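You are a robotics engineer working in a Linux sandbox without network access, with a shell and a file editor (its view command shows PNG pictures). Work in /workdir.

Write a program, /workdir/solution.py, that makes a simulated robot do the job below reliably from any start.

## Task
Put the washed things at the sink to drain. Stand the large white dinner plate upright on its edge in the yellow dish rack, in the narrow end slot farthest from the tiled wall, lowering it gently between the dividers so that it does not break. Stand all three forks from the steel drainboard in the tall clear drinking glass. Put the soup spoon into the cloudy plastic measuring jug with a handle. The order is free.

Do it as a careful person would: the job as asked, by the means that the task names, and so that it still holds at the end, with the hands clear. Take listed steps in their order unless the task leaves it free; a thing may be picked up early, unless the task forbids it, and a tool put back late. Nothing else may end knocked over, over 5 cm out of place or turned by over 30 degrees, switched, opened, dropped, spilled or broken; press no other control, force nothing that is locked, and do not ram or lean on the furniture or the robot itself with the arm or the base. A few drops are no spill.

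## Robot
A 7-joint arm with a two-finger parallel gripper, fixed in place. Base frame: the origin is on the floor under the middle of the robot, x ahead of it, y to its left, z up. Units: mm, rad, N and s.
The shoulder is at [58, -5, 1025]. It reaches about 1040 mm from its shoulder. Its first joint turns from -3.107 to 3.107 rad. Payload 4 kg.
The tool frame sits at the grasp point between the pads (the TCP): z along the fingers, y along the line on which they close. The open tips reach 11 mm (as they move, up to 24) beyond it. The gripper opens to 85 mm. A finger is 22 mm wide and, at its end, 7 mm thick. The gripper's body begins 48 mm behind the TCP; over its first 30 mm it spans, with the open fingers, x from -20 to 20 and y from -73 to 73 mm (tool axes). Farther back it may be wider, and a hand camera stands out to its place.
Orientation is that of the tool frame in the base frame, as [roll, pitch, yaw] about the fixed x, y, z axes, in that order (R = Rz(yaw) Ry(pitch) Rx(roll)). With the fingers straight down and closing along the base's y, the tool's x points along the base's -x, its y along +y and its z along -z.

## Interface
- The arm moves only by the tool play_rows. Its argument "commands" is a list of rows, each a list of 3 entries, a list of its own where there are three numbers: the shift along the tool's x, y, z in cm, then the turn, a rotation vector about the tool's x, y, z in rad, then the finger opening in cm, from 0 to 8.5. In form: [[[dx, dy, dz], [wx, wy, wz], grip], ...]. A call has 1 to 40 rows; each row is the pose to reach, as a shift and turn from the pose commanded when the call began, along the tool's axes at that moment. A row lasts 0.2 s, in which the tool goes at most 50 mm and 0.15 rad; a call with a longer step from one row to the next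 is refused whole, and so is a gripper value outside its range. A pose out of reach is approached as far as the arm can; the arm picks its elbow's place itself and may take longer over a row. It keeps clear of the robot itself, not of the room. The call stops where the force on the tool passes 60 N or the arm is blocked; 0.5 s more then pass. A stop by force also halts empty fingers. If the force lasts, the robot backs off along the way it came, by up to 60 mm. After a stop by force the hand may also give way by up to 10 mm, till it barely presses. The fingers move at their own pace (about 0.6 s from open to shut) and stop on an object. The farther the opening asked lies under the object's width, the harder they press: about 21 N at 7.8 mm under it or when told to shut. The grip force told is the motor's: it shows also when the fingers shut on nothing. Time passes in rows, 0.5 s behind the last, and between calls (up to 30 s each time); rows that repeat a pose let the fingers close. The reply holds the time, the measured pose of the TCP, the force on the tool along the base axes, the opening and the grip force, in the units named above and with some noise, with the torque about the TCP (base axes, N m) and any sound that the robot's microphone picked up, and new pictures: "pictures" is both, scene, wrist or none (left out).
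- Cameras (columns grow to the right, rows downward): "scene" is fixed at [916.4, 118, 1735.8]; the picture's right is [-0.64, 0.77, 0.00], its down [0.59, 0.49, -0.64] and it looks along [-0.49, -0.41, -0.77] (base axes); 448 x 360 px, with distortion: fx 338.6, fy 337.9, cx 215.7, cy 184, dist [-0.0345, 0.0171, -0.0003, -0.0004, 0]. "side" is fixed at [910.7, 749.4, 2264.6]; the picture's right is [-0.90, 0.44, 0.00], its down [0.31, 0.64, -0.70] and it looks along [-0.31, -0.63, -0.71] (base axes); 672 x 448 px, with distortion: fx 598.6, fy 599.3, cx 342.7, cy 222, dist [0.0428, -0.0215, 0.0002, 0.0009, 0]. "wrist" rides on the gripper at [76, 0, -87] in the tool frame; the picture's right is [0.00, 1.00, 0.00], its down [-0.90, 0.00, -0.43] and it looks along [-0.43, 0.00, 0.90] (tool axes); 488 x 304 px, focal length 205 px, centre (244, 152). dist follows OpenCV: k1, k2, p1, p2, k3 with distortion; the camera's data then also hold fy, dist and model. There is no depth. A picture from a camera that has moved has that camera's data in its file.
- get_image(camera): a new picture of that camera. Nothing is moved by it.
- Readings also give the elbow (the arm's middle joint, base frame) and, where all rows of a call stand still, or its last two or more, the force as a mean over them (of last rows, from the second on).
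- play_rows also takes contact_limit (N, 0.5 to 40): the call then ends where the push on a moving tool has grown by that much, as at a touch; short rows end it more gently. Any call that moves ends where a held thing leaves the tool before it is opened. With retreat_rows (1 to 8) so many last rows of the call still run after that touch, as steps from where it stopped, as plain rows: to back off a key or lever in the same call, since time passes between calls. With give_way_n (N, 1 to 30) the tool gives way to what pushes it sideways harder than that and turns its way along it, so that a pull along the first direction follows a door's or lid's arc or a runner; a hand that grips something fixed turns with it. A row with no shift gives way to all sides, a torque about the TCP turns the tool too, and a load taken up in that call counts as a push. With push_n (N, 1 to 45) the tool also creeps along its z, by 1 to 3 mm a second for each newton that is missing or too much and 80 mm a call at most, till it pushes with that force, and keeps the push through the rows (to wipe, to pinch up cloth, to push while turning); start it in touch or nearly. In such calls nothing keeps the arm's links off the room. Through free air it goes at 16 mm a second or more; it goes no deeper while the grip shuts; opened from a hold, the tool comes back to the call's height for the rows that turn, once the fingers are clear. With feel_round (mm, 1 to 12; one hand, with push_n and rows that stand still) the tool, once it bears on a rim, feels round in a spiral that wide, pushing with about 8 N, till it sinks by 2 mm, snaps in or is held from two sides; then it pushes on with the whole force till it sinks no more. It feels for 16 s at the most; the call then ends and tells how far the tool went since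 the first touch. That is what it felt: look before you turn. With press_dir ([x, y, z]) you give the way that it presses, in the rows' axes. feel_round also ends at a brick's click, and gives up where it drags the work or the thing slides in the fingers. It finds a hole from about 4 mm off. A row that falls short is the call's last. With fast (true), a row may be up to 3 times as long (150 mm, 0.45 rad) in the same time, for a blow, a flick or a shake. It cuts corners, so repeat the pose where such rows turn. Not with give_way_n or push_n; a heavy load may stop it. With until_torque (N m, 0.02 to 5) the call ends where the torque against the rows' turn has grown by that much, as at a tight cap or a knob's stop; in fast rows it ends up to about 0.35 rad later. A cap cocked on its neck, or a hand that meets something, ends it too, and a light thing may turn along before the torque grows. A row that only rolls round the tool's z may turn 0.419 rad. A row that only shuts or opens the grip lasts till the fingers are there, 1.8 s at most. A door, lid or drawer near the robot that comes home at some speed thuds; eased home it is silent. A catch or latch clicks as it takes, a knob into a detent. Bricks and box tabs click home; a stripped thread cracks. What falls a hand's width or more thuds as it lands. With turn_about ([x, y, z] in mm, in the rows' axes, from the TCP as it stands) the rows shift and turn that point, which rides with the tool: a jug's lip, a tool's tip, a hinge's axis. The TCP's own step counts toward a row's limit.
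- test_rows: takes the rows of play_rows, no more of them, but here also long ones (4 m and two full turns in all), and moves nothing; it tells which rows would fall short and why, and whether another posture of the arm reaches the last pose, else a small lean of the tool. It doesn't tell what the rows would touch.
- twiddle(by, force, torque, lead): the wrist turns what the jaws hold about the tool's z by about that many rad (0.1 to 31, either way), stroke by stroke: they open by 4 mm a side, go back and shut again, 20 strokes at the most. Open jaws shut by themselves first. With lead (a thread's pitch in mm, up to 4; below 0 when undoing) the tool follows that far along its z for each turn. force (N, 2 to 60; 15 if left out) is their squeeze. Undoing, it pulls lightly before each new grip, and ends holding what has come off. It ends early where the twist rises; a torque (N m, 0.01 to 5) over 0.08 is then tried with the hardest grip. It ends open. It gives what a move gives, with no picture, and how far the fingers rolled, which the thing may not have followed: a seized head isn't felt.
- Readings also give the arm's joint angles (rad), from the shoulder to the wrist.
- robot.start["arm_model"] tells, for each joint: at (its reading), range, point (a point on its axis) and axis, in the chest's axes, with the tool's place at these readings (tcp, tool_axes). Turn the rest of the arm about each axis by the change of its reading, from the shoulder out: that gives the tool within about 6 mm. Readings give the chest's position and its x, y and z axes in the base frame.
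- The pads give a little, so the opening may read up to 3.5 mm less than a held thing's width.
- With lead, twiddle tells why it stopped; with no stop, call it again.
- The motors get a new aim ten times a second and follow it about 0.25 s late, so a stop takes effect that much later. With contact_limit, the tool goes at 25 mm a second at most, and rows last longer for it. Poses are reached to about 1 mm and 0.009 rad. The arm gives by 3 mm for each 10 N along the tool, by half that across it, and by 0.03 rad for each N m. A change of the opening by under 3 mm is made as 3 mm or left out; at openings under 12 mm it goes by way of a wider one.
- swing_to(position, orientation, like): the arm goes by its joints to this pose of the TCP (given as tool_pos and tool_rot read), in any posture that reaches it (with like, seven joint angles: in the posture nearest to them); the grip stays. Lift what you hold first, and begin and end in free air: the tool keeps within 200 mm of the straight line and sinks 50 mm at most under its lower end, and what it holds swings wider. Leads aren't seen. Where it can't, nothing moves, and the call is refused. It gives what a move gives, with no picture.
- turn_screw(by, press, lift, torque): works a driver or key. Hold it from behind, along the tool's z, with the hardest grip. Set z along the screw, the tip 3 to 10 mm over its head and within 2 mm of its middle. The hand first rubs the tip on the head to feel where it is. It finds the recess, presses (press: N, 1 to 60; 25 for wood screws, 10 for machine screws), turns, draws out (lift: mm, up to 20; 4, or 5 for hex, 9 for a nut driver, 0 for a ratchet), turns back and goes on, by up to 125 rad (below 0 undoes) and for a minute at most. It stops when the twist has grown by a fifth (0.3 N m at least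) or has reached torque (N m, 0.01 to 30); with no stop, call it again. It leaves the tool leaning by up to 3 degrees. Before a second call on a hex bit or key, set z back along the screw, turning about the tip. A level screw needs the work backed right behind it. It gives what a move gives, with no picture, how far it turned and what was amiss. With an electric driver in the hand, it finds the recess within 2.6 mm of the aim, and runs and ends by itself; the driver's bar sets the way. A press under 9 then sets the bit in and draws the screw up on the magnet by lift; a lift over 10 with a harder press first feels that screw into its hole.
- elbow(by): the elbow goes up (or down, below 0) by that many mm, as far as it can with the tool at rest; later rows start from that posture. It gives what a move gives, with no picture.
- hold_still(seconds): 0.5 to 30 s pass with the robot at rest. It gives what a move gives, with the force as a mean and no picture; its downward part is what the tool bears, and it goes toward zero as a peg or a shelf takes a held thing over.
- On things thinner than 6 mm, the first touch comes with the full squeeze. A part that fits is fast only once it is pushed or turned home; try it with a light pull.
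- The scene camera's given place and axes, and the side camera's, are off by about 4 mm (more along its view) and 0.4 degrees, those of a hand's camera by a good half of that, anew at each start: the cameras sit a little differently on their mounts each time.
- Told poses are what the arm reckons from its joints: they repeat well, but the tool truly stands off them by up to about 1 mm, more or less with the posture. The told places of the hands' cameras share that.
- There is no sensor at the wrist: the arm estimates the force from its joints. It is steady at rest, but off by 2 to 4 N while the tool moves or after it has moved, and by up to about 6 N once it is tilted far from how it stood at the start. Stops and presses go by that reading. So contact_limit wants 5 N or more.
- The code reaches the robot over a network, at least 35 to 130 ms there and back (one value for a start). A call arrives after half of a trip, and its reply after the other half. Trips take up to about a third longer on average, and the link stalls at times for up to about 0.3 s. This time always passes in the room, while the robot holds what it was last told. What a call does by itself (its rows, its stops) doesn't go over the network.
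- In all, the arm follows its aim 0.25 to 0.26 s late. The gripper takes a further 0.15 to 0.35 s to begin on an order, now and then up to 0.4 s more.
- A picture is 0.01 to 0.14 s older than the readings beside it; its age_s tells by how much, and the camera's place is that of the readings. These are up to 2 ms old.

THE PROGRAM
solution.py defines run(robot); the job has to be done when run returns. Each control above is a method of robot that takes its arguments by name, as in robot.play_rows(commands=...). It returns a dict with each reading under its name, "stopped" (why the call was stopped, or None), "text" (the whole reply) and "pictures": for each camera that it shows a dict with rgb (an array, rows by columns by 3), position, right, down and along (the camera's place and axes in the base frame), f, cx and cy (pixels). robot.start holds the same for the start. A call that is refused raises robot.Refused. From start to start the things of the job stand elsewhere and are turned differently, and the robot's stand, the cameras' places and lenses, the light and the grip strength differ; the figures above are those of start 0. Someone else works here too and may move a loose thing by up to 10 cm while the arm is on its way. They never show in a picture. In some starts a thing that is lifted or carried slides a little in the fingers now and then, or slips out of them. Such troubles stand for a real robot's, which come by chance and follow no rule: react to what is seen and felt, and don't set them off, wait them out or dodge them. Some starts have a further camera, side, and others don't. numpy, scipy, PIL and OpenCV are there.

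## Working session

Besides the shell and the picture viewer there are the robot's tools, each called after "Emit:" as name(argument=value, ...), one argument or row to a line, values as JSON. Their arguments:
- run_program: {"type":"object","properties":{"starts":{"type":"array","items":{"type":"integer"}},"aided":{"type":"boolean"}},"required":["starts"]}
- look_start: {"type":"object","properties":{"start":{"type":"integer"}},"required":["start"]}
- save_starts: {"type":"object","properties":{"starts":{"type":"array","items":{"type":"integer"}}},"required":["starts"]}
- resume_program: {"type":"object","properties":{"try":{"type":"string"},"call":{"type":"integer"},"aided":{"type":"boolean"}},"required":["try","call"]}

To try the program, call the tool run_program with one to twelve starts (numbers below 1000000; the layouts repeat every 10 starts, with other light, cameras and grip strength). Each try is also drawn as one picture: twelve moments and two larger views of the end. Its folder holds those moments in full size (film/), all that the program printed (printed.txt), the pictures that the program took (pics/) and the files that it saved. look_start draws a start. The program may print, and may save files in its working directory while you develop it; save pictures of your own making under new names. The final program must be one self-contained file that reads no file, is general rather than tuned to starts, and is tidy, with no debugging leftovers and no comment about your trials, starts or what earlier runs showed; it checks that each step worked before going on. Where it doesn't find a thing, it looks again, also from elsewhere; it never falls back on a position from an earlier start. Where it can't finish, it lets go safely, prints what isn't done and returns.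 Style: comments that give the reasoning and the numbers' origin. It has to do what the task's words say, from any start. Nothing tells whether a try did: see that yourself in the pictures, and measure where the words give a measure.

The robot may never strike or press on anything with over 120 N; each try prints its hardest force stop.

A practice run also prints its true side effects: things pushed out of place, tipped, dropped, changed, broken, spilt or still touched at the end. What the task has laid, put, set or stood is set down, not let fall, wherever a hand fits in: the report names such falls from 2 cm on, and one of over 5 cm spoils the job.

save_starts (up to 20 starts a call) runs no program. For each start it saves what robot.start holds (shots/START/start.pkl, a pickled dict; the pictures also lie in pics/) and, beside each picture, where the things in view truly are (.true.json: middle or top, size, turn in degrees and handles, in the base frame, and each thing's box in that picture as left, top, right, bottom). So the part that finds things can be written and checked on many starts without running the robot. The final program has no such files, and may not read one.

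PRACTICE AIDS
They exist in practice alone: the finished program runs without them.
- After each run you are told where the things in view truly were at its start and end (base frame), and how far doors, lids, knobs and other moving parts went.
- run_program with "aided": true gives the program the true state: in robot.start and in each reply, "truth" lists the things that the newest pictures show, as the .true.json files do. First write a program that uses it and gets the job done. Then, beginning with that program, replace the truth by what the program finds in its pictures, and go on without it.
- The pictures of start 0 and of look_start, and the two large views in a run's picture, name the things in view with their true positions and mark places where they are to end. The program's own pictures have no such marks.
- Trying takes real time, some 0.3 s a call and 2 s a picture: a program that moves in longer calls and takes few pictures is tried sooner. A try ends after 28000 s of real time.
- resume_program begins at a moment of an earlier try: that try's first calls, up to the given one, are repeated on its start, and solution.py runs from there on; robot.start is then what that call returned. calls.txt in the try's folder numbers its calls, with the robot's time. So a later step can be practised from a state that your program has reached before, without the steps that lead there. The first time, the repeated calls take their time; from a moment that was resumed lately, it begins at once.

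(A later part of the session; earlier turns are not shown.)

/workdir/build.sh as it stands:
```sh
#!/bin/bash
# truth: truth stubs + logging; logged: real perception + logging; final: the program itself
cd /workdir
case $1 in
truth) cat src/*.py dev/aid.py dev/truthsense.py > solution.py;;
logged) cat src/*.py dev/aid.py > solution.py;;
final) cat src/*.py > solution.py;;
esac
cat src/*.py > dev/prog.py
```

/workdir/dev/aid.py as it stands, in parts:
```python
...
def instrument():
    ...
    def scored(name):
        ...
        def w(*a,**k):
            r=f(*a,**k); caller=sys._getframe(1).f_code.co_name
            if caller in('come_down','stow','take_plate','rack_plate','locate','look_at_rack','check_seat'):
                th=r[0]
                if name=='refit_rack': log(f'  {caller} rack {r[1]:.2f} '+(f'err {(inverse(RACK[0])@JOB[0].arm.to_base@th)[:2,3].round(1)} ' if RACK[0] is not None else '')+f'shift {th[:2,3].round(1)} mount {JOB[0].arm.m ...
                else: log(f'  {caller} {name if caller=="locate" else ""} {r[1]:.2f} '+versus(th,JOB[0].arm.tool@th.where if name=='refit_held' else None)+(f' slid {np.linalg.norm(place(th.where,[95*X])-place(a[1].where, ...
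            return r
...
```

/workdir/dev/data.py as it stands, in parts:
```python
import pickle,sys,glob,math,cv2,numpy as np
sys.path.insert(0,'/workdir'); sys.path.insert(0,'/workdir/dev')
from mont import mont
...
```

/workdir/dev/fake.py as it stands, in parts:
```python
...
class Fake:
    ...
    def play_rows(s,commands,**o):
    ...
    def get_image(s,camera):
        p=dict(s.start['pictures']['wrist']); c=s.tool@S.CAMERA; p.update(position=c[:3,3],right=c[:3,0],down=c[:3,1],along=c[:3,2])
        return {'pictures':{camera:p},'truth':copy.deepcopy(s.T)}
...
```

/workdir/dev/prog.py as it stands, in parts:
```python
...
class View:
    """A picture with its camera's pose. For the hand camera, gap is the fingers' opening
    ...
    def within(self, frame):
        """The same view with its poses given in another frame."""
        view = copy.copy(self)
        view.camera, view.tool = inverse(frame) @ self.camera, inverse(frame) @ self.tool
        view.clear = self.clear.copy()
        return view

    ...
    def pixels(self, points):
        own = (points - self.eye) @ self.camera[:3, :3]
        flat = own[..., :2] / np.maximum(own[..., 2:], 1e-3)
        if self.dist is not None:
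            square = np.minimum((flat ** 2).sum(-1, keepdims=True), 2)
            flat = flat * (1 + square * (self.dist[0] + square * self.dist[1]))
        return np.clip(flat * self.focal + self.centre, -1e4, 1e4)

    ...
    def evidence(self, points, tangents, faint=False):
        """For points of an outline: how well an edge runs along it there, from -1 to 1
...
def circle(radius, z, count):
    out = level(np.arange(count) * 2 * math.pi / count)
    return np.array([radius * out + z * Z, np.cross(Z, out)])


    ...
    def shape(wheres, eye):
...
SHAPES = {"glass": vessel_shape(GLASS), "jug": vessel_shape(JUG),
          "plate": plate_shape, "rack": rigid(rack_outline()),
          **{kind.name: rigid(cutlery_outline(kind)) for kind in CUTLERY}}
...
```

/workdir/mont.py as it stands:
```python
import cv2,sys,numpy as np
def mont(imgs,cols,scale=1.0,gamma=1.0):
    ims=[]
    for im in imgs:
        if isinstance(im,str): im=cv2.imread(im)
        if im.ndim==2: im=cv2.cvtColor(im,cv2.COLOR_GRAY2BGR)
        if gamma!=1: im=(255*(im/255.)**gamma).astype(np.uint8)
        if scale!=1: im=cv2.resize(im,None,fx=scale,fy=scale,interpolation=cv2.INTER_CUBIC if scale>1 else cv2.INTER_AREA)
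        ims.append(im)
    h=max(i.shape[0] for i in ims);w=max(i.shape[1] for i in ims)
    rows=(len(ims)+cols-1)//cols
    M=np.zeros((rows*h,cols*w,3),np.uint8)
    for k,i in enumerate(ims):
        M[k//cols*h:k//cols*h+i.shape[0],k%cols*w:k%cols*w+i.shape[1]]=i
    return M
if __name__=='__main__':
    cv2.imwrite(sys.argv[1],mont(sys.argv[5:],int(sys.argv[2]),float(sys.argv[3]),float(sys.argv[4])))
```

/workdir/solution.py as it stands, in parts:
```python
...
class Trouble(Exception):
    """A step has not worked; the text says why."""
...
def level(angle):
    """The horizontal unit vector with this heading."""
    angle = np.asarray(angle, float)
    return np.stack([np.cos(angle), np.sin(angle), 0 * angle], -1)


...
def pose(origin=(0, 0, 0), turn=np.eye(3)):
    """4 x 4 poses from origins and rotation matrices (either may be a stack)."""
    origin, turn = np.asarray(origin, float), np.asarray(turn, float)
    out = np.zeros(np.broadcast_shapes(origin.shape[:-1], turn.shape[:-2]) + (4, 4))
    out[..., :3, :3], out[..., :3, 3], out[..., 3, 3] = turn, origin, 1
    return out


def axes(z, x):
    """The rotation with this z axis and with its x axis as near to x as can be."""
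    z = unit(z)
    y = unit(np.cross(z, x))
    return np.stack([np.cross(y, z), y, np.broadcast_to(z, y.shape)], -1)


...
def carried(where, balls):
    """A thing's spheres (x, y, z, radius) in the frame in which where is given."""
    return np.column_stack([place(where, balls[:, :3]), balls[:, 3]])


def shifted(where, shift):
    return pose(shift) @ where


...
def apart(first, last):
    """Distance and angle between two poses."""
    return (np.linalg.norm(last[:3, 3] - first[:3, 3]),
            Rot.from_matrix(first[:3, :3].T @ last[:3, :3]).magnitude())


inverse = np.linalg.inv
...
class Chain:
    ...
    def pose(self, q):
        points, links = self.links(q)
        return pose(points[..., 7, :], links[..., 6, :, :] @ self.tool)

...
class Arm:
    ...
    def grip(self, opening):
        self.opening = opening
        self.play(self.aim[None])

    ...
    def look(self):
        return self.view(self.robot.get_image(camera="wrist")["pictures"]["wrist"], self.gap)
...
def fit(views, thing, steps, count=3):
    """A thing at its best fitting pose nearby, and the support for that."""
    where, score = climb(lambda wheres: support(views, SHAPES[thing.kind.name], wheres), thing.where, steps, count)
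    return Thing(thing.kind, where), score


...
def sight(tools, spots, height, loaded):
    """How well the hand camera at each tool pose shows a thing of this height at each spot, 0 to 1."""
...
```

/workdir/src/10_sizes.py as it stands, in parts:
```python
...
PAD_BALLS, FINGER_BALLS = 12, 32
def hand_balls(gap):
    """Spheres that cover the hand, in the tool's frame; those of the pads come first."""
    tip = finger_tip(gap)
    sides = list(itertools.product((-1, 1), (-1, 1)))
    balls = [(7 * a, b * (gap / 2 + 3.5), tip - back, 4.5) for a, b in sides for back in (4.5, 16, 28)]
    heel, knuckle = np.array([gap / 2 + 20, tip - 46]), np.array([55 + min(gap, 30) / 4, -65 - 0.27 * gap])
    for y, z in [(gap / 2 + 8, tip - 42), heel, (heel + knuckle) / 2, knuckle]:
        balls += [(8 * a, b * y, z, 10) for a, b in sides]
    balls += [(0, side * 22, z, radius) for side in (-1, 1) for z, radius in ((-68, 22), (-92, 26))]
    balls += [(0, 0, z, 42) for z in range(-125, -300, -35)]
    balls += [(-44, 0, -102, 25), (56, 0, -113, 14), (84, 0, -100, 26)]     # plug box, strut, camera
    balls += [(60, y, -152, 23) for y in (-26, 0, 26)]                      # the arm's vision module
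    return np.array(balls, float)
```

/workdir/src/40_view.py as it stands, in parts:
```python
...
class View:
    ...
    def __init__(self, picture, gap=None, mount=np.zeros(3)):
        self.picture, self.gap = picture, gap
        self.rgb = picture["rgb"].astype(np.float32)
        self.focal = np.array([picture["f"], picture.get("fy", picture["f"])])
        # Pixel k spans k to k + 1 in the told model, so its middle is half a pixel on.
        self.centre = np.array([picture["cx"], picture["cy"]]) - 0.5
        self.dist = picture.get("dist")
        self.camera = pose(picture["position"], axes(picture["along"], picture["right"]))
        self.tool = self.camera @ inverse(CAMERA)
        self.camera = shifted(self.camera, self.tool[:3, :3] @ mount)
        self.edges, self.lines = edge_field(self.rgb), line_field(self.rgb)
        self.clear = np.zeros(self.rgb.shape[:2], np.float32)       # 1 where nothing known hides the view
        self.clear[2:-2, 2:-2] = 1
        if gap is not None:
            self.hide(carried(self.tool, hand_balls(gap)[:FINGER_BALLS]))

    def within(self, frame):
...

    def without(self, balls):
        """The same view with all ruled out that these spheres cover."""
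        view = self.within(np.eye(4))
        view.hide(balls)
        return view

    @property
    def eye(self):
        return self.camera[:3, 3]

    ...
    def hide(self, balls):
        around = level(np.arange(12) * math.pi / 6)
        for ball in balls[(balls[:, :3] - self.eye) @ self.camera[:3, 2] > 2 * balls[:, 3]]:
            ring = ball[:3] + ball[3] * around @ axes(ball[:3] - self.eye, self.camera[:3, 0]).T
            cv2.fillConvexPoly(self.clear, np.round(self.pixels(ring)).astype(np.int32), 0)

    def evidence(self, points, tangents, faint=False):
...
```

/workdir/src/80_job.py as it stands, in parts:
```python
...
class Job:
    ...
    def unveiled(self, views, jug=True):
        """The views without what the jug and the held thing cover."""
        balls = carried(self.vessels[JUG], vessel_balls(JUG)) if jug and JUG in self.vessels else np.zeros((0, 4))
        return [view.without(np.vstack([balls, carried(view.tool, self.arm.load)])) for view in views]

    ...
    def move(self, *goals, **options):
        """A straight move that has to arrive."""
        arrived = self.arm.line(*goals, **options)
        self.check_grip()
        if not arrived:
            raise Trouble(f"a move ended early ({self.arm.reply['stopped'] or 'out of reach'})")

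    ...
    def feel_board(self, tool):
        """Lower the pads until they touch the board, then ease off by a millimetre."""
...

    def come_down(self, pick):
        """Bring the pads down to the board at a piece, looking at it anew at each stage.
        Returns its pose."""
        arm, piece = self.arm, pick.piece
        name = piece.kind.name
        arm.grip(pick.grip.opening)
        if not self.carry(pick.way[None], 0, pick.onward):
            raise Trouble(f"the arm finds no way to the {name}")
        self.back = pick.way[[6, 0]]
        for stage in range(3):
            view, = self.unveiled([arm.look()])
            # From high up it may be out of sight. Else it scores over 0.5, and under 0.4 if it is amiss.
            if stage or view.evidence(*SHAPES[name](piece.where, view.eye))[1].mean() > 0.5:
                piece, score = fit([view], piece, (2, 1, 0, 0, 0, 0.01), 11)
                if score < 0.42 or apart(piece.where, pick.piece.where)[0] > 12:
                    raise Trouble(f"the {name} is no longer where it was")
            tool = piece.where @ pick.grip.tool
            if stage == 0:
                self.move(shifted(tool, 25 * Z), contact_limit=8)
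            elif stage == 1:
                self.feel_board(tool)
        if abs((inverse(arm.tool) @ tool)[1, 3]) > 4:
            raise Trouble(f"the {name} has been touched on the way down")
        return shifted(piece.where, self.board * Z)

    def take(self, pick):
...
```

View /workdir/runs/011_start40/film.png

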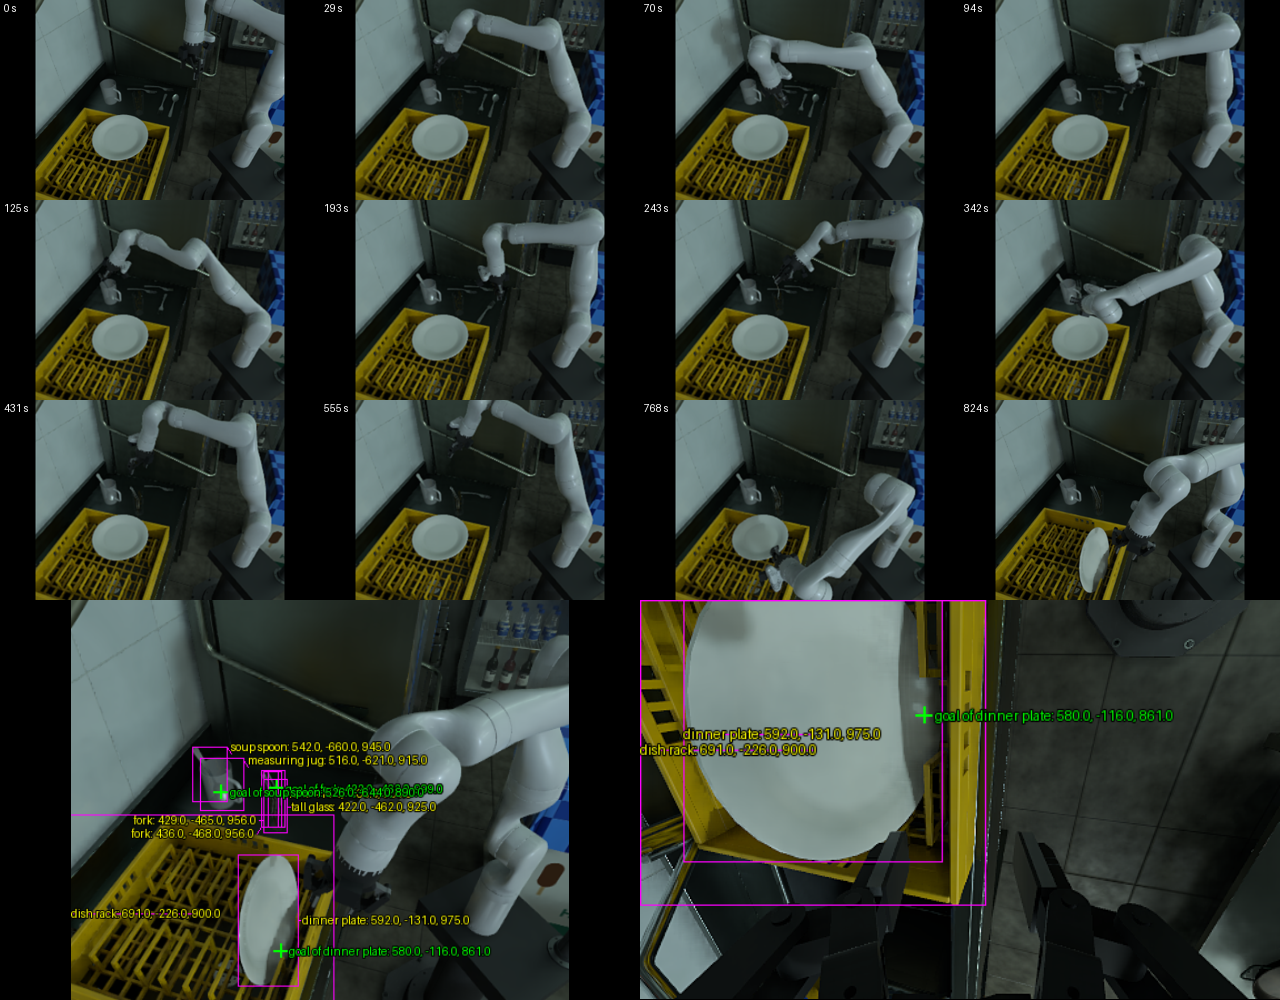

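```bash
cd /workdir && grep -vE "locate|check_seat" runs/011_start49/log.txt | cut -c1-130 | sed -n 9,90p; grep -E "TRUE plate|rack_plate|!!|STOP|REFUS|RAKE" runs/011_start45/log.txt | cut -c1-150; tail -22 runs/011_start40/calls.txt | cut -c1-200
```

```text
[6 t10]   look_at_rack rack 0.50 err [-2.2  1. ] shift [-0.3  2.7] mount [-2.8 -0.4  3.1]
[6 t10]   look_at_rack  0.75 plate [110. -26.  95.] err [-1.3  0.6  0.2] tilt 2
[6 t10] SURVEY
[28 t58]   piece 0.89 spoon [ 475. -194.    7.] err [-1.9  0.9  0.4] -0.2deg
[28 t58]   piece 0.76 fork [ 512. -130.    7.] err [-1.3  1.5  0.4] -0.2deg
[28 t58]   piece 0.72 fork [620. 181.   7.] err [-1.4  0.3  0.4] 0.1deg
[28 t58]   piece 0.63 fork [376. 131.   7.] err [-2.5  1.4  0.4] -0.0deg
[30 t68] TAKE spoon [ 475. -194.] -0deg at x -54 lean 42 cost 1.2
[33 t74]   come_down  0.80 spoon [ 476. -193.    7.] err [-1.2  1.4  0.4] 0.2deg
[35 t81]   come_down  0.80 spoon [ 476. -194.    7.] err [-0.8  1.   0.4] 0.1deg
[39 t86]   come_down  0.80 spoon [ 476. -193.    7.] err [-1.   1.2  0.4] 0.2deg
[41 t92]   board 0.8 gap 15.6
[41 t92] STOW
[53 t113]   stow  0.44 jug [488. -16.  65.] err [ 1.4 -0.1  0. ] tilt 0
[57 t125] TAKE fork [ 512. -130.] 9deg at x -56 lean 28 cost 2.7
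[61 t131]      TRUE spoon [456.   9.  94.] yaw -88 tilt 73 z [ -1. 190.]
[61 t131]   come_down  0.65 fork [ 513. -130.    7.] err [-0.5  1.4  0.4] 0.2deg
[63 t138]   come_down  0.66 fork [ 513. -130.    7.] err [-0.1  1.8  0.4] 0.1deg
[67 t144]   come_down  0.64 fork [ 513. -130.    7.] err [-0.1  1.7  0.4] 0.1deg
[69 t150]   board 0.7 gap 15.6
[69 t150] STOW
[80 t172]   stow  0.37 glass [310. -92.  75.] err [-2.7  3.7  0. ] tilt 0
[84 t183] RAKE fork [376. 131.] 144deg at x 3 lean 12 cost 2.3
[88 t220]      TRUE fork [306. -81. 105.] yaw -56 tilt 80 z [  7. 203.]
[88 t220]   come_down  0.68 fork [376. 130.   7.] err [-2.4  0.3  0.4] -0.1deg
[90 t227]   come_down  0.67 fork [377. 130.   7.] err [-1.4  0.2  0.4] 0.0deg
[94 t233]   come_down  0.66 fork [377. 130.   7.] err [-1.3  0.6  0.4] 0.0deg
[96 t243] SURVEY
[99 t247]      TRUE fork [415. 187.   7.] yaw 150 tilt 0 z [ 0. 15.]
[121 t290]   piece 0.71 fork [620. 181.   7.] err [-1.1  0.3  0.4] -0.0deg
[121 t290]   piece 0.58 fork [416. 187.   7.] err [-2.2  1.4  0.4] 0.1deg
[121 t290] TAKE fork [416. 187.] 150deg at x 17 lean 36 cost 3.0
[126 t309]   come_down  0.34 fork [417. 185.   7.] err [-1.2 -0.4  0.4] -1.4deg
[126 t309] !! take: the fork is no longer where it was
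[126 t309]   board 0.7 gap 22.1
[126 t309] SURVEY
[150 t358]   piece 0.65 fork [417. 186.   7.] err [-0.4  0.5  0.4] -0.3deg
[150 t358]   piece 0.54 fork [622. 180.   7.] err [ 0.7 -0.5  0.4] -1.9deg
[150 t358] TAKE fork [417. 186.] 150deg at x 17 lean 36 cost 3.1
[153 t370]   come_down  0.34 fork [417. 186.   7.] err [-0.5  0.7  0.4] 0.1deg
[153 t370] !! take: the fork is no longer where it was
[153 t370]   board 0.7 gap 21.6
[153 t370] SURVEY
[176 t413]   piece 0.65 fork [620. 180.   7.] err [-1.6  0.1  0.4] 0.3deg
[176 t413]   piece 0.62 fork [416. 187.   7.] err [-1.9  1.4  0.4] -0.5deg
[176 t413] TAKE fork [416. 187.] 149deg at x 17 lean 36 cost 3.5
[182 t434]   come_down  0.33 fork [418. 187.   7.] err [0.1 1.8 0.4] 2.2deg
[182 t434] !! take: the fork is no longer where it was
[182 t434]   board 0.7 gap 22.3
[182 t434] SURVEY
[206 t480]   piece 0.59 fork [417. 187.   7.] err [-1.   1.5  0.4] -0.4deg
[206 t480]   piece 0.58 fork [622. 180.   7.] err [0.2 0.  0.4] -0.1deg
[206 t480] TAKE fork [417. 187.] 149deg at x 17 lean 36 cost 3.4
[211 t498]   come_down  0.33 fork [417. 185.   7.] err [-1.2 -0.3  0.4] -0.8deg
[211 t498] !! take: the fork is no longer where it was
[211 t498]   board 0.7 gap 21.6
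[211 t498] SURVEY
[240 t559]   piece 0.62 fork [620. 180.   7.] err [-1.1 -0.5  0.4] 0.2deg
[240 t559]   piece 0.60 fork [417. 186.   7.] err [-0.9  0.6  0.4] -0.6deg
[240 t559] TAKE fork [417. 186.] 149deg at x 17 lean 36 cost 3.5
[247 t584]   come_down  0.35 fork [418. 187.   7.] err [0.  1.8 0.4] 1.9deg
[247 t584] !! take: the fork is no longer where it was
[247 t584]   board 0.7 gap 22.1
[247 t584] SURVEY
[273 t636]   piece 0.64 fork [620. 181.   7.] err [-1.   0.5  0.4] 0.2deg
[273 t636]   piece 0.63 fork [416. 186.   7.] err [-1.3  0.7  0.4] -0.2deg
[273 t636] TAKE fork [416. 186.] 150deg at x 17 lean 36 cost 3.0
[279 t654]   come_down  0.37 fork [416. 185.   7.] err [-1.5 -0.   0.4] -0.9deg
[279 t654] !! take: the fork is no longer where it was
[279 t654]   board 0.7 gap 22.1
[279 t654] SURVEY
[307 t715]   piece 0.66 fork [620. 180.   7.] err [-1.  -0.5  0.4] 0.2deg
[307 t715]   piece 0.62 fork [416. 186.   7.] err [-1.5  0.6  0.4] -0.2deg
[307 t715] TAKE fork [416. 186.] 150deg at x 17 lean 36 cost 2.7
[311 t727]   come_down  0.33 fork [416. 185.   7.] err [-1.7  0.3  0.4] -1.3deg
[311 t727] !! take: the fork is no longer where it was
[311 t727]   board 0.7 gap 22.1
[318 t740]   look_at_rack rack 0.36 err [ 1.9 -0. ] shift [ 4.1 -1. ] mount [-2.8 -0.4  3.1]
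[318 t740]   look_at_rack  0.77 plate [111. -28.  96.] err [-0.4  0.6  0.6] tilt 2
[318 t740] TAKE_PLATE
[323 t756]   take_plate  0.71 plate [111. -29.  96.] err [-0.3  0.1  0.9] tilt 2
[325 t762]   take_plate  0.67 plate [111. -28.  95.] err [-0.4  0.9  0.3] tilt 2
[4 t7]      TRUE plate [109. -28.  95.] yaw 0 tilt 2 z [ 76. 114.]
[99 t211] take STOP stopped in row 5: the held thing left the tool; th F [-0.4, -0.1, -1.9] z 62.2 gap 0.0
[99 t211] !! take: the fork has slipped out of the fingers
[159 t348] stow/enter REFUSED it found no way there; nothing moved [-1.74  0.07  0.12  2.12 -0.84  1.36  1.89] [-2.3   0.95 -0.21  2.43 -1.22  1.94  1
[177 t394] RAKE fork [ 634. -139.] -71deg at x 3 lean 28 cost 3.5
[313 t720]      TRUE plate [   2. -137.  125.] yaw -170 tilt 76 z [-43. 293.]
[313 t720]   rack_plate  0.54 plate [  16. -145.  140.] err [12.5 -6.6 15. ] tilt 76
319 776.8 s get_image
320 785.8 s play_rows
321 792.1 s play_rows
322 792.5 s get_image
323 794.4 s play_rows
324 799.1 s play_rows
325 801.1 s play_rows
326 802.7 s play_rows
327 804.4 s play_rows
328 806.0 s play_rows
329 807.5 s play_rows
330 809.1 s play_rows
331 810.8 s play_rows
332 812.4 s play_rows
333 814.0 s play_rows
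334 816.1 s play_rows
335 817.3 s play_rows
336 818.5 s play_rows
337 820.9 s play_rows
338 821.0 s get_image
339 824.0 s swing_to
340 824.1 s get_image
```

```bash
cd /workdir && cat dev/data.py; cat > dev/new.py <<'E'
"""helpers for runs of the perceiving program"""
import sys,pickle,glob; sys.path.insert(0,'/workdir/dev')
import numpy as np,cv2,math
import prog as S
from prog import *
np.set_printoptions(suppress=True,linewidth=200,precision=2)
def shots(run): return pickle.load(open(glob.glob(f'/workdir/runs/{run}*/shots.pkl')[0],'rb'))
def view(p): return View(p,p['gap'],p.get('mount',np.zeros(3))).within(p['to_base'])
def show(v,k=2,gain=None):
    im=v.rgb*(gain or 110/max(np.median(v.rgb),20)*0.7)
    return cv2.resize(np.clip(im,0,255).astype(np.uint8)[...,::-1],None,fx=k,fy=k,interpolation=cv2.INTER_CUBIC)
def draw(im,v,name,where,k=2):
    sh=SHAPES[name](where,v.eye); m,c=v.evidence(*sh)
    for (x,y),a,b in zip((v.pixels(sh[0])+.5)*k,m,c): cv2.circle(im,(int(x),int(y)),1,(255,0,0) if b<.5 else (0,255,0) if a>.4 else (0,0,255),-1)
    return im
def label(im,t): cv2.putText(im,t,(4,14),0,.5,(0,255,255),1); return im
def sheet(ims,cols,path='/workdir/viz/a.png'):
    ims=list(ims); h=max(i.shape[0] for i in ims); w=max(i.shape[1] for i in ims)
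    out=np.zeros((h*math.ceil(len(ims)/cols),w*cols,3),np.uint8)
    for n,i in enumerate(ims): out[n//cols*h:n//cols*h+i.shape[0],n%cols*w:n%cols*w+i.shape[1]]=i
    cv2.imwrite(path,out)
E
cat > t.py <<'E'
import sys; sys.path.insert(0,'/workdir/dev')
from new import *
P=[p for p in shots('011_start49') if 'come_down' in p['tag']]
ims=[]
for p in P:
    if p['call'] in (126,153):
        v=view(p); w=min(p['pieces'],key=lambda x:abs(x[1][0,3]-416))[1]
        ims+=[show(v,1.4),draw(show(v,1.4),v,'fork',w,1.4)]
sheet(ims,2)
E
python t.py
```

```text
import pickle,sys,glob,math,cv2,numpy as np
sys.path.insert(0,'/workdir'); sys.path.insert(0,'/workdir/dev')
from mont import mont
import importlib,prog as S
from prog import *
np.set_printoptions(suppress=True,linewidth=200)
def rack_truth(T):
    slot=[t for t in T if 'slot' in t['name']][0]
    R=turns(Z,math.radians(slot['yaw'])); c=np.array(slot['top'],float)+155.6*R[:,1]; c[2]=850
    return pose(c,R)
def truths(T,rack,name):
    out=[]
    for t in T or ():
        if name in t['name'] and 'centre' in t:
            c=place(inverse(rack),[t['centre']])[0]; yaw=math.radians(t.get('yaw',0))-math.atan2(rack[1,0],rack[0,0])
            out.append((c,yaw,t))
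    return out
import functools
@functools.lru_cache(4)
def shots(run):
    d=glob.glob(f'/workdir/runs/{run}*')[0]; L=pickle.load(open(d+'/shots.pkl','rb'))
    for p in L: p['run']=d.split('/')[-1]
    return L
MOUNT={}
def mount(run):
    if run not in MOUNT:
        L=[p for p in shots(run) if p['tag']=='survey'][:5]; MOUNT[run]=find_mount([View(p) for p in L])
    return MOUNT[run]
def view(p): return View(p,p['gap'] if p['cam']=='wrist' else None,mount(p['run'])).within(p['to_base'])
def pix(v,P):
    own=(np.asarray(P,float)-v.eye)@v.camera[:3,:3]
    return own[...,:2]/own[...,2:]*v.focal+v.centre,own[...,2]
def show(v,s=1,g=0.7):
    im=(255*(np.clip(v.rgb[...,::-1],0,255)/255.)**g).astype('u1')
    return cv2.resize(im,None,fx=s,fy=s,interpolation=cv2.INTER_CUBIC) if s!=1 else im.copy()
def draw(im,v,P,s,col=(0,0,255),dots=False):
    uv,z=pix(v,P); uv=(uv+.5)*s-.5
    for k in range(len(P)-(not dots)):
        if dots:
            if z[k]>10 and abs(uv[k]).max()<5000: cv2.circle(im,tuple((uv[k]*16).astype(int).tolist()),16,col,-1,cv2.LINE_AA,4)
        elif z[k]>10 and z[k+1]>10 and abs(uv[k:k+2]).max()<5000: cv2.line(im,tuple((uv[k]*16).astype(int).tolist()),tuple((uv[k+1]*16).astype(int).tolist()),col,1,cv2.LINE_AA,4)
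    return im
def ring(c,r,z,n=48): return np.asarray(c)*(1,1,0)+r*level(np.linspace(0,2*math.pi,n+1))+z*Z
def label(im,t): cv2.putText(im,str(t),(3,14),0,.5,(0,255,255)); return im
def crop(im,v,c,s,half):
    uv=(pix(v,c)[0]*s).astype(int); h=int(half*s); pad=cv2.copyMakeBorder(im,2000,2000,2000,2000,0)
    uv=np.clip(uv,-1200,im.shape[1]+600)
    return pad[2000+uv[1]-h:2000+uv[1]+h,2000+uv[0]-h:2000+uv[0]+h].copy()
def sheet(ims,cols,name='a'):
    h=max(i.shape[0] for i in ims); w=max(i.shape[1] for i in ims); rows=-(-len(ims)//cols)
    out=np.zeros((rows*h,cols*w,3),'u1')
    for k,i in enumerate(ims): out[k//cols*h:k//cols*h+i.shape[0],k%cols*w:k%cols*w+i.shape[1]]=i
    cv2.imwrite(f'/workdir/viz/{name}.png',out)
RUNS=[r.split('/')[-1] for r in sorted(glob.glob('/workdir/runs/0[01]*_start*')) if glob.glob(r+'/shots.pkl') and r.split('/')[-1]>='008' and not r.split('/')[-1].startswith('009')]
def true_things(L,rack):
    """true poses of resting things over these shots: name -> list of poses"""
    out={}
    for p in L:
        for n in ('fork','spoon','glass','jug','plate'):
            for c,yaw,t in truths(p['truth'],rack,n):
                if n in('fork','spoon'):
                    if c[2]>20: continue
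                    w=pose(c*(1,1,0),turns(Z,yaw))
                elif n=='glass': w=pose(c*(1,1,0))
                elif n=='jug': w=pose(c*(1,1,0)+27.5*level(yaw),turns(Z,yaw+math.pi))
                else:
                    R=turns(Y,-math.radians(t['tilt'])); w=pose(c+14*R[:,2],R)
                if all(apart(w,o)[0]>3 for o in out.get(n,[])): out.setdefault(n,[]).append(w)
    return out
def surveys(r):
    L=shots(r); out=[]; cur=[]
    for p in L:
        if p['tag']=='survey':
            cur.append(p)
            if len(cur)==5: out.append(cur); cur=[]
        else: cur=[]
    return out
```

View /workdir/viz/a.png

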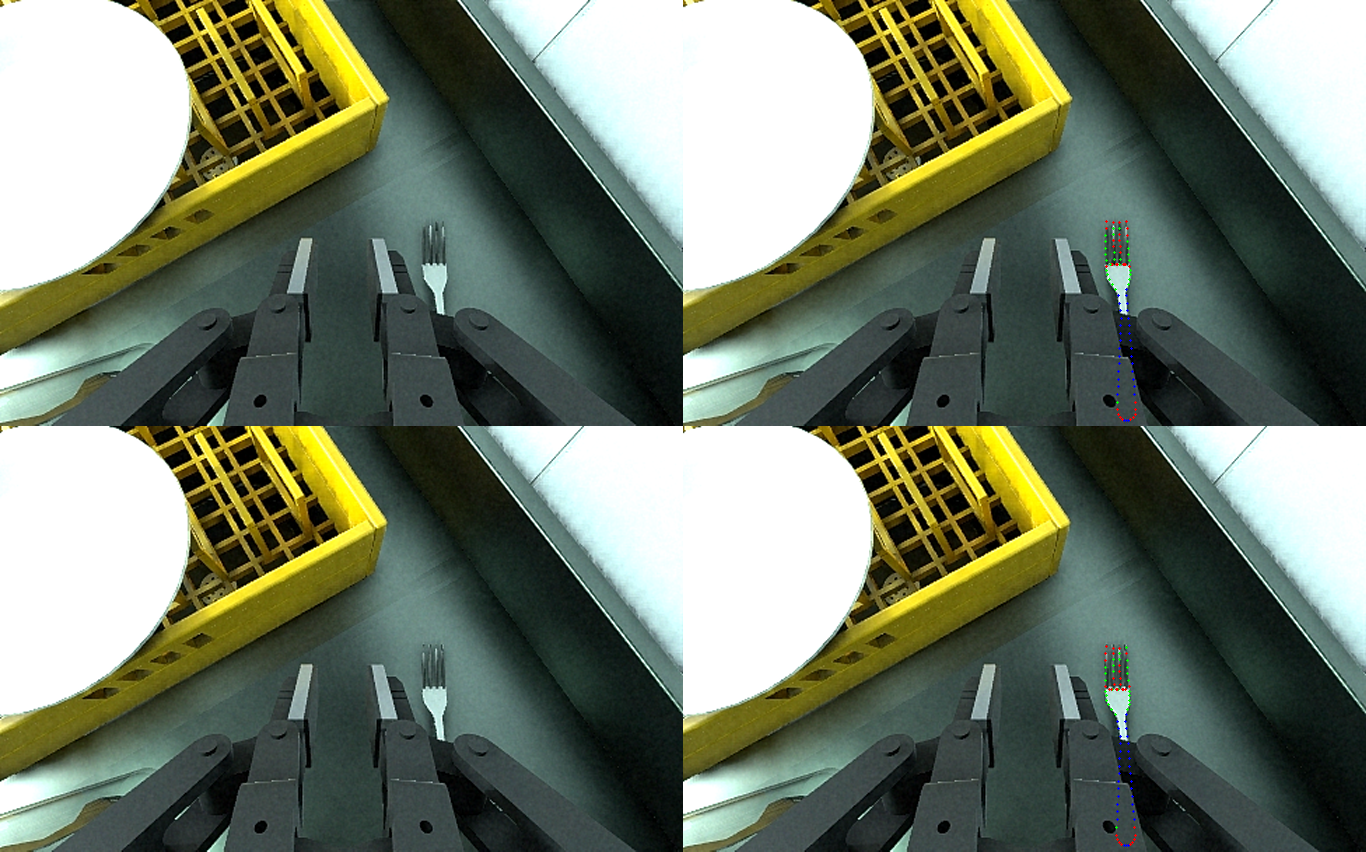

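```bash
cd /workdir && cat > t.py <<'E'
import sys; sys.path.insert(0,'/workdir/dev')
from new import *
P=shots('011_start49')
ims=[];got=set()
for p in P:
    g=round(p['gap']/6)
    if g in got: continue
    got.add(g)
    v=view(p); im=show(v,1.3)
    cs,_=cv2.findContours(cv2.resize((v.clear<.5).astype('u1'),None,fx=1.3,fy=1.3,interpolation=0),cv2.RETR_LIST,cv2.CHAIN_APPROX_NONE)
    cv2.drawContours(im,cs,-1,(0,0,255),1); ims.append(label(im[160:],str(p['gap'])))
sheet(ims,2)
E
python t.py
```

```text
(no output)
```

View /workdir/viz/a.png

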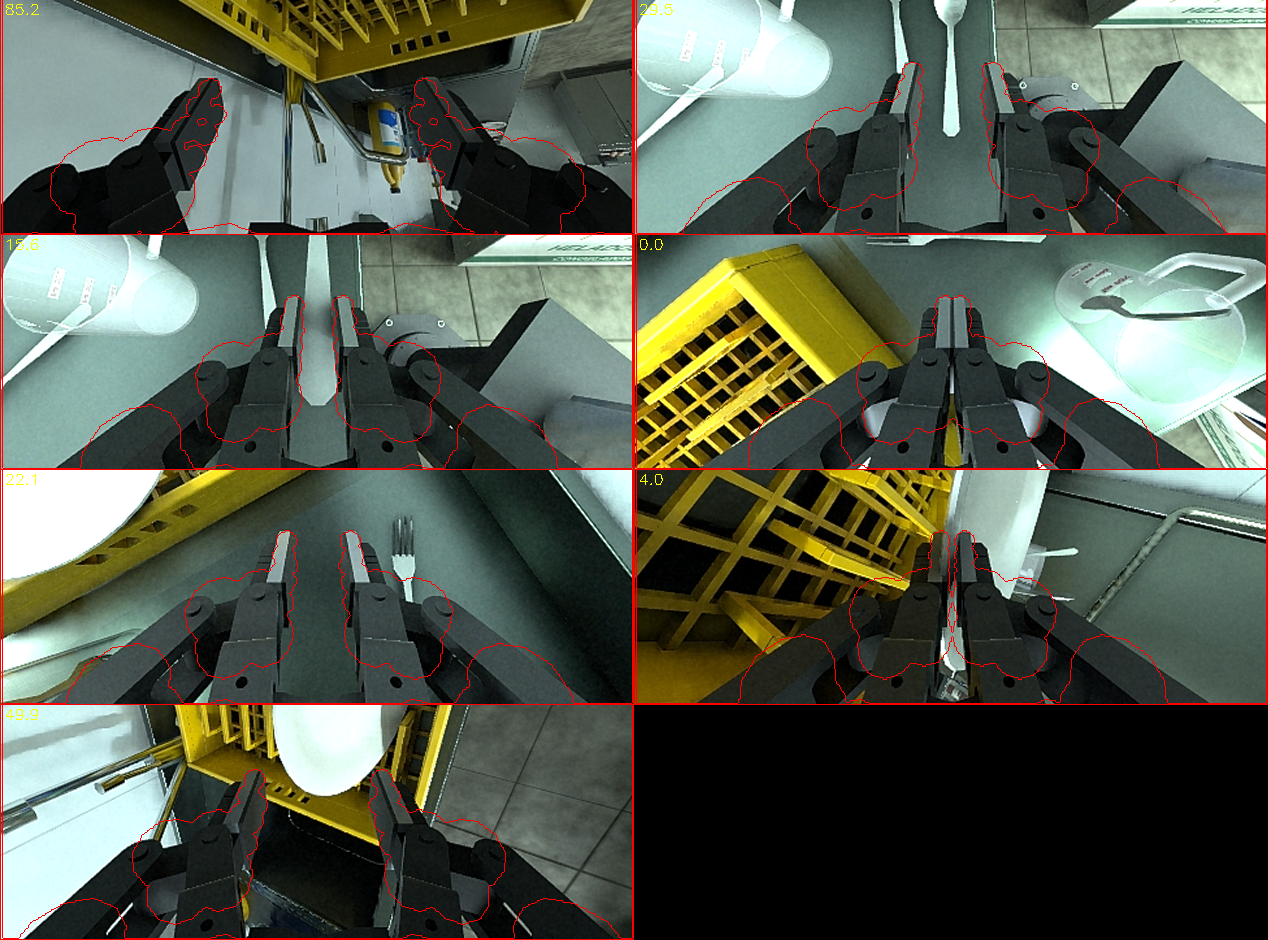

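```bash
cd /workdir && cat > dev/sub.py <<'E'
def sub(f,a,b):
    f='/workdir/src/'+f; s=open(f).read(); assert s.count(a)==1,(f,a,s.count(a)); open(f,'w').write(s.replace(a,b))
E
python - <<'E'
import sys; sys.path.insert(0,'/workdir/dev')
from sub import sub
sub('10_sizes.py',"heel, (heel + knuckle) / 2, knuckle]:","heel, (heel + knuckle) / 2, knuckle, (20, -62)]:")
sub('40_view.py',"""            self.hide(carried(self.tool, hand_balls(gap)[:FINGER_BALLS]))
""","""            self.clear[-10:] = 0        # the palm
            for part, side in itertools.product(np.split(hand_balls(gap)[:FINGER_BALLS], [PAD_BALLS]), (-1, 1)):
                self.hide(carried(self.tool, part[side * part[:, 1] > 0]))
""")
sub('40_view.py',"""    def without(self, balls):
        \"\"\"The same view with all ruled out that these spheres cover.\"\"\"
        view = self.within(np.eye(4))
        view.hide(balls)
        return view
""","""    def without(self, *things):
        \"\"\"The same view with all ruled out that these things (each as spheres) cover.\"\"\"
        view = self.within(np.eye(4))
        for balls in things:
            view.hide(balls)
        return view
""")
sub('40_view.py',"""        around = level(np.arange(12) * math.pi / 6)
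        for ball in balls[(balls[:, :3] - self.eye) @ self.camera[:3, 2] > 2 * balls[:, 3]]:
            ring = ball[:3] + ball[3] * around @ axes(ball[:3] - self.eye, self.camera[:3, 0]).T
            cv2.fillConvexPoly(self.clear, np.round(self.pixels(ring)).astype(np.int32), 0)
""","""        \"\"\"Rule out the hull of these spheres.\"\"\"
        around = level(np.arange(12) * math.pi / 6)
        rings = [ball[:3] + ball[3] * around @ axes(ball[:3] - self.eye, self.camera[:3, 0]).T
                 for ball in balls if (ball[:3] - self.eye) @ self.camera[:3, 2] > 2 * ball[3]]
        if rings:
            cv2.fillConvexPoly(self.clear, cv2.convexHull(np.round(self.pixels(np.vstack(rings))).astype(np.int32)), 0)
""")
sub('80_job.py',"view.without(np.vstack([balls, carried(view.tool, self.arm.load)]))","view.without(balls, carried(view.tool, self.arm.load))")
sub('80_job.py',"""        for stage in range(3):
            view, = self.unveiled([arm.look()])
            # From high up it may be out of sight. Else it scores over 0.5, and under 0.4 if it is amiss.
            if stage or view.evidence(*SHAPES[name](piece.where, view.eye))[1].mean() > 0.5:
                piece, score = fit([view], piece, (2, 1, 0, 0, 0, 0.01), 11)
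                if score < 0.42 or apart(piece.where, pick.piece.where)[0] > 12:
                    raise Trouble(f"the {name} is no longer where it was")
            tool = piece.where @ pick.grip.tool
            if stage == 0:
                self.move(shifted(tool, 25 * Z), contact_limit=8)
            elif stage == 1:
                self.feel_board(tool)
        if abs((inverse(arm.tool) @ tool)[1, 3]) > 4:
            raise Trouble(f"the {name} has been touched on the way down")
        return shifted(piece.where, self.board * Z)
""","""        self.move(pick.way[6], contact_limit=8)
        piece = self.check_place(piece, 14)
        self.feel_board(piece.where @ pick.grip.tool)
        return shifted(self.check_place(piece, 6).where, self.board * Z)
""")
sub('80_job.py',"""    def come_down(self, pick):
        \"\"\"Bring the pads down to the board at a piece, looking at it anew at each stage.
        Returns its pose.\"\"\"
        arm, piece = self.arm, pick.piece
        name = piece.kind.name
""","""    def check_place(self, piece, leeway):
        \"\"\"A lying piece as seen from close by. It scores about 0.6, and under 0.4 if it is amiss.\"\"\"
        seen, score = fit(self.unveiled([self.arm.look()]), piece, (2, 1, 0, 0, 0, 0.01), 13)
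        if score < 0.4 or apart(seen.where, piece.where)[0] > leeway:
            raise Trouble(f"the {piece.kind.name} is no longer where it was")
        return seen

    def come_down(self, pick):
        \"\"\"Bring the pads down to the board at a piece. Returns its pose as seen from there.\"\"\"
        arm, piece = self.arm, pick.piece
""")
sub('80_job.py','no way to the {name}")','no way to the {piece.kind.name}")')
E
sed -i "s/caller in('come_down'/caller in('check_place'/" dev/aid.py; ./build.sh logged; python t.py
cat > dev/exp1.py <<'E'
import numpy as np
def run(robot):
    def tell(t,r):
        T=robot.get_image(camera='wrist')['truth']
        p=[x for x in T if 'plate' in x['name']]
        print(t,r['tool_pos'],r['finger_gap'],r.get('mean force',r['contact_force']),p and (p[0]['centre'],p[0]['tilt'],p[0]['yaw'],p[0]['foot_top_z']))
    tell('start',robot.start)
    for g in (0.8,1.2,1.6,2.0,2.4,3.0,3.6,5):
        tell(g,robot.play_rows(commands=[[[0,0,0],[0,0,0],g]]*4))
E
cp dev/exp1.py solution.py
```

```text
(no output)
```

View /workdir/viz/a.png

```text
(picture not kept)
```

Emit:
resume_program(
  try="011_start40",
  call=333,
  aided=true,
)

```text
start 40: the program ran to its end; ended at 825 s after 17 calls; force stops 0; side effects: pass plate is still touched; picture: runs/012_start40/film.png
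truly, at the start (base frame, mm): dinner plate middle [594.0, -283.0, 945.0], turned -135.0 degrees; dish rack's front slot top [580.0, -116.0, 861.0], turned -135.0 degrees; fork middle [322.0, -639.0, 857.0], turned 140.0 degrees; tall glass middle [422.0, -462.0, 925.0], turned 105.0 degrees; fork middle [214.0, -610.0, 857.0], turned 138.0 degrees; fork middle [266.0, -466.0, 857.0], turned 48.0 degrees; soup spoon middle [219.0, -425.0, 857.0], turned -135.0 degrees; measuring jug middle [515.0, -620.0, 915.0], turned -65.0 degrees
truly, at the end (base frame, mm): dinner plate middle [590.0, -130.0, 977.0], turned 53.0 degrees; dish rack's front slot top [580.0, -116.0, 861.0], turned -135.0 degrees; fork middle [428.0, -466.0, 956.0], turned 161.0 degrees; tall glass middle [422.0, -462.0, 925.0], turned 104.0 degrees; fork middle [419.0, -462.0, 956.0], turned 161.0 degrees; fork middle [436.0, -468.0, 956.0], turned 162.0 degrees; soup spoon middle [541.0, -660.0, 943.0], turned 137.0 degrees; measuring jug middle [516.0, -620.0, 915.0], turned -65.0 degrees; dish rack middle [691.0, -226.0, 900.0], turned -135.0 degrees; spray gun lever middle [898.0, -257.0, 1258.0], turned to -0.0 degrees (shut 0.0, open 11.0); mixer tap lever middle [956.0, -246.0, 1072.0], turned to 0.0 degrees (shut 0.0, open 48.0); spray gun middle [932.0, -251.0, 1282.0], turned -135.0 degrees
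truly, parts that move: spray gun lever turns from 0 (shut) to 11 (open) degrees: -0 at the start, -0 to -0 on the way, -0 at the end; mixer tap lever turns from 0 (shut) to 48 (open) degrees: 0 at the start, 0 to 0 on the way, 0 at the end; dishwasher hood turns from 0 (shut) to 56 (open) degrees: -0 at the start, -0 to -0 on the way, -0 at the end; hood casing slides from 0 (shut) to 420 (open) mm: -0 at the start, -0 to -0 on the way, -0 at the end
start [578.6, -115.3, 1099.7] 3.6 [-1.27, -1.42, 0.32] ([588.0, -119.0, 983.0], 89, 46.0, [811.0, 1154.0])
0.8 [578.6, -115.2, 1099.9] 8.0 [-0.23, -0.33, 1.06] ([584.0, -124.0, 980.0], 87, 47.0, [810.0, 1150.0])
1.2 [578.6, -115.3, 1099.6] 12.0 [-0.11, 0.3, 2.54] ([585.0, -125.0, 980.0], 87, 48.0, [810.0, 1150.0])
1.6 [578.7, -115.4, 1099.7] 16.4 [-0.11, 0.27, 2.32] ([586.0, -126.0, 980.0], 86, 48.0, [810.0, 1150.0])
2.0 [578.8, -115.4, 1099.7] 20.4 [-0.19, 0.33, 2.38] ([587.0, -127.0, 980.0], 85, 48.0, [809.0, 1150.0])
2.4 [578.8, -115.4, 1099.7] 24.4 [-0.22, 0.39, 2.38] ([587.0, -127.0, 979.0], 85, 49.0, [809.0, 1150.0])
3.0 [577.9, -114.8, 1099.7] 30.4 [-0.1, -0.92, 1.67] ([588.0, -128.0, 979.0], 84, 50.0, [809.0, 1149.0])
3.6 [578.0, -114.9, 1099.8] 36.4 [-0.11, -1.07, 1.54] ([588.0, -129.0, 978.0], 82, 51.0, [808.0, 1148.0])
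5 [578.1, -115.0, 1099.8] 50.8 [0.44, -0.96, 1.47] ([590.0, -130.0, 977.0], 79, 53.0, [807.0, 1146.0])
```

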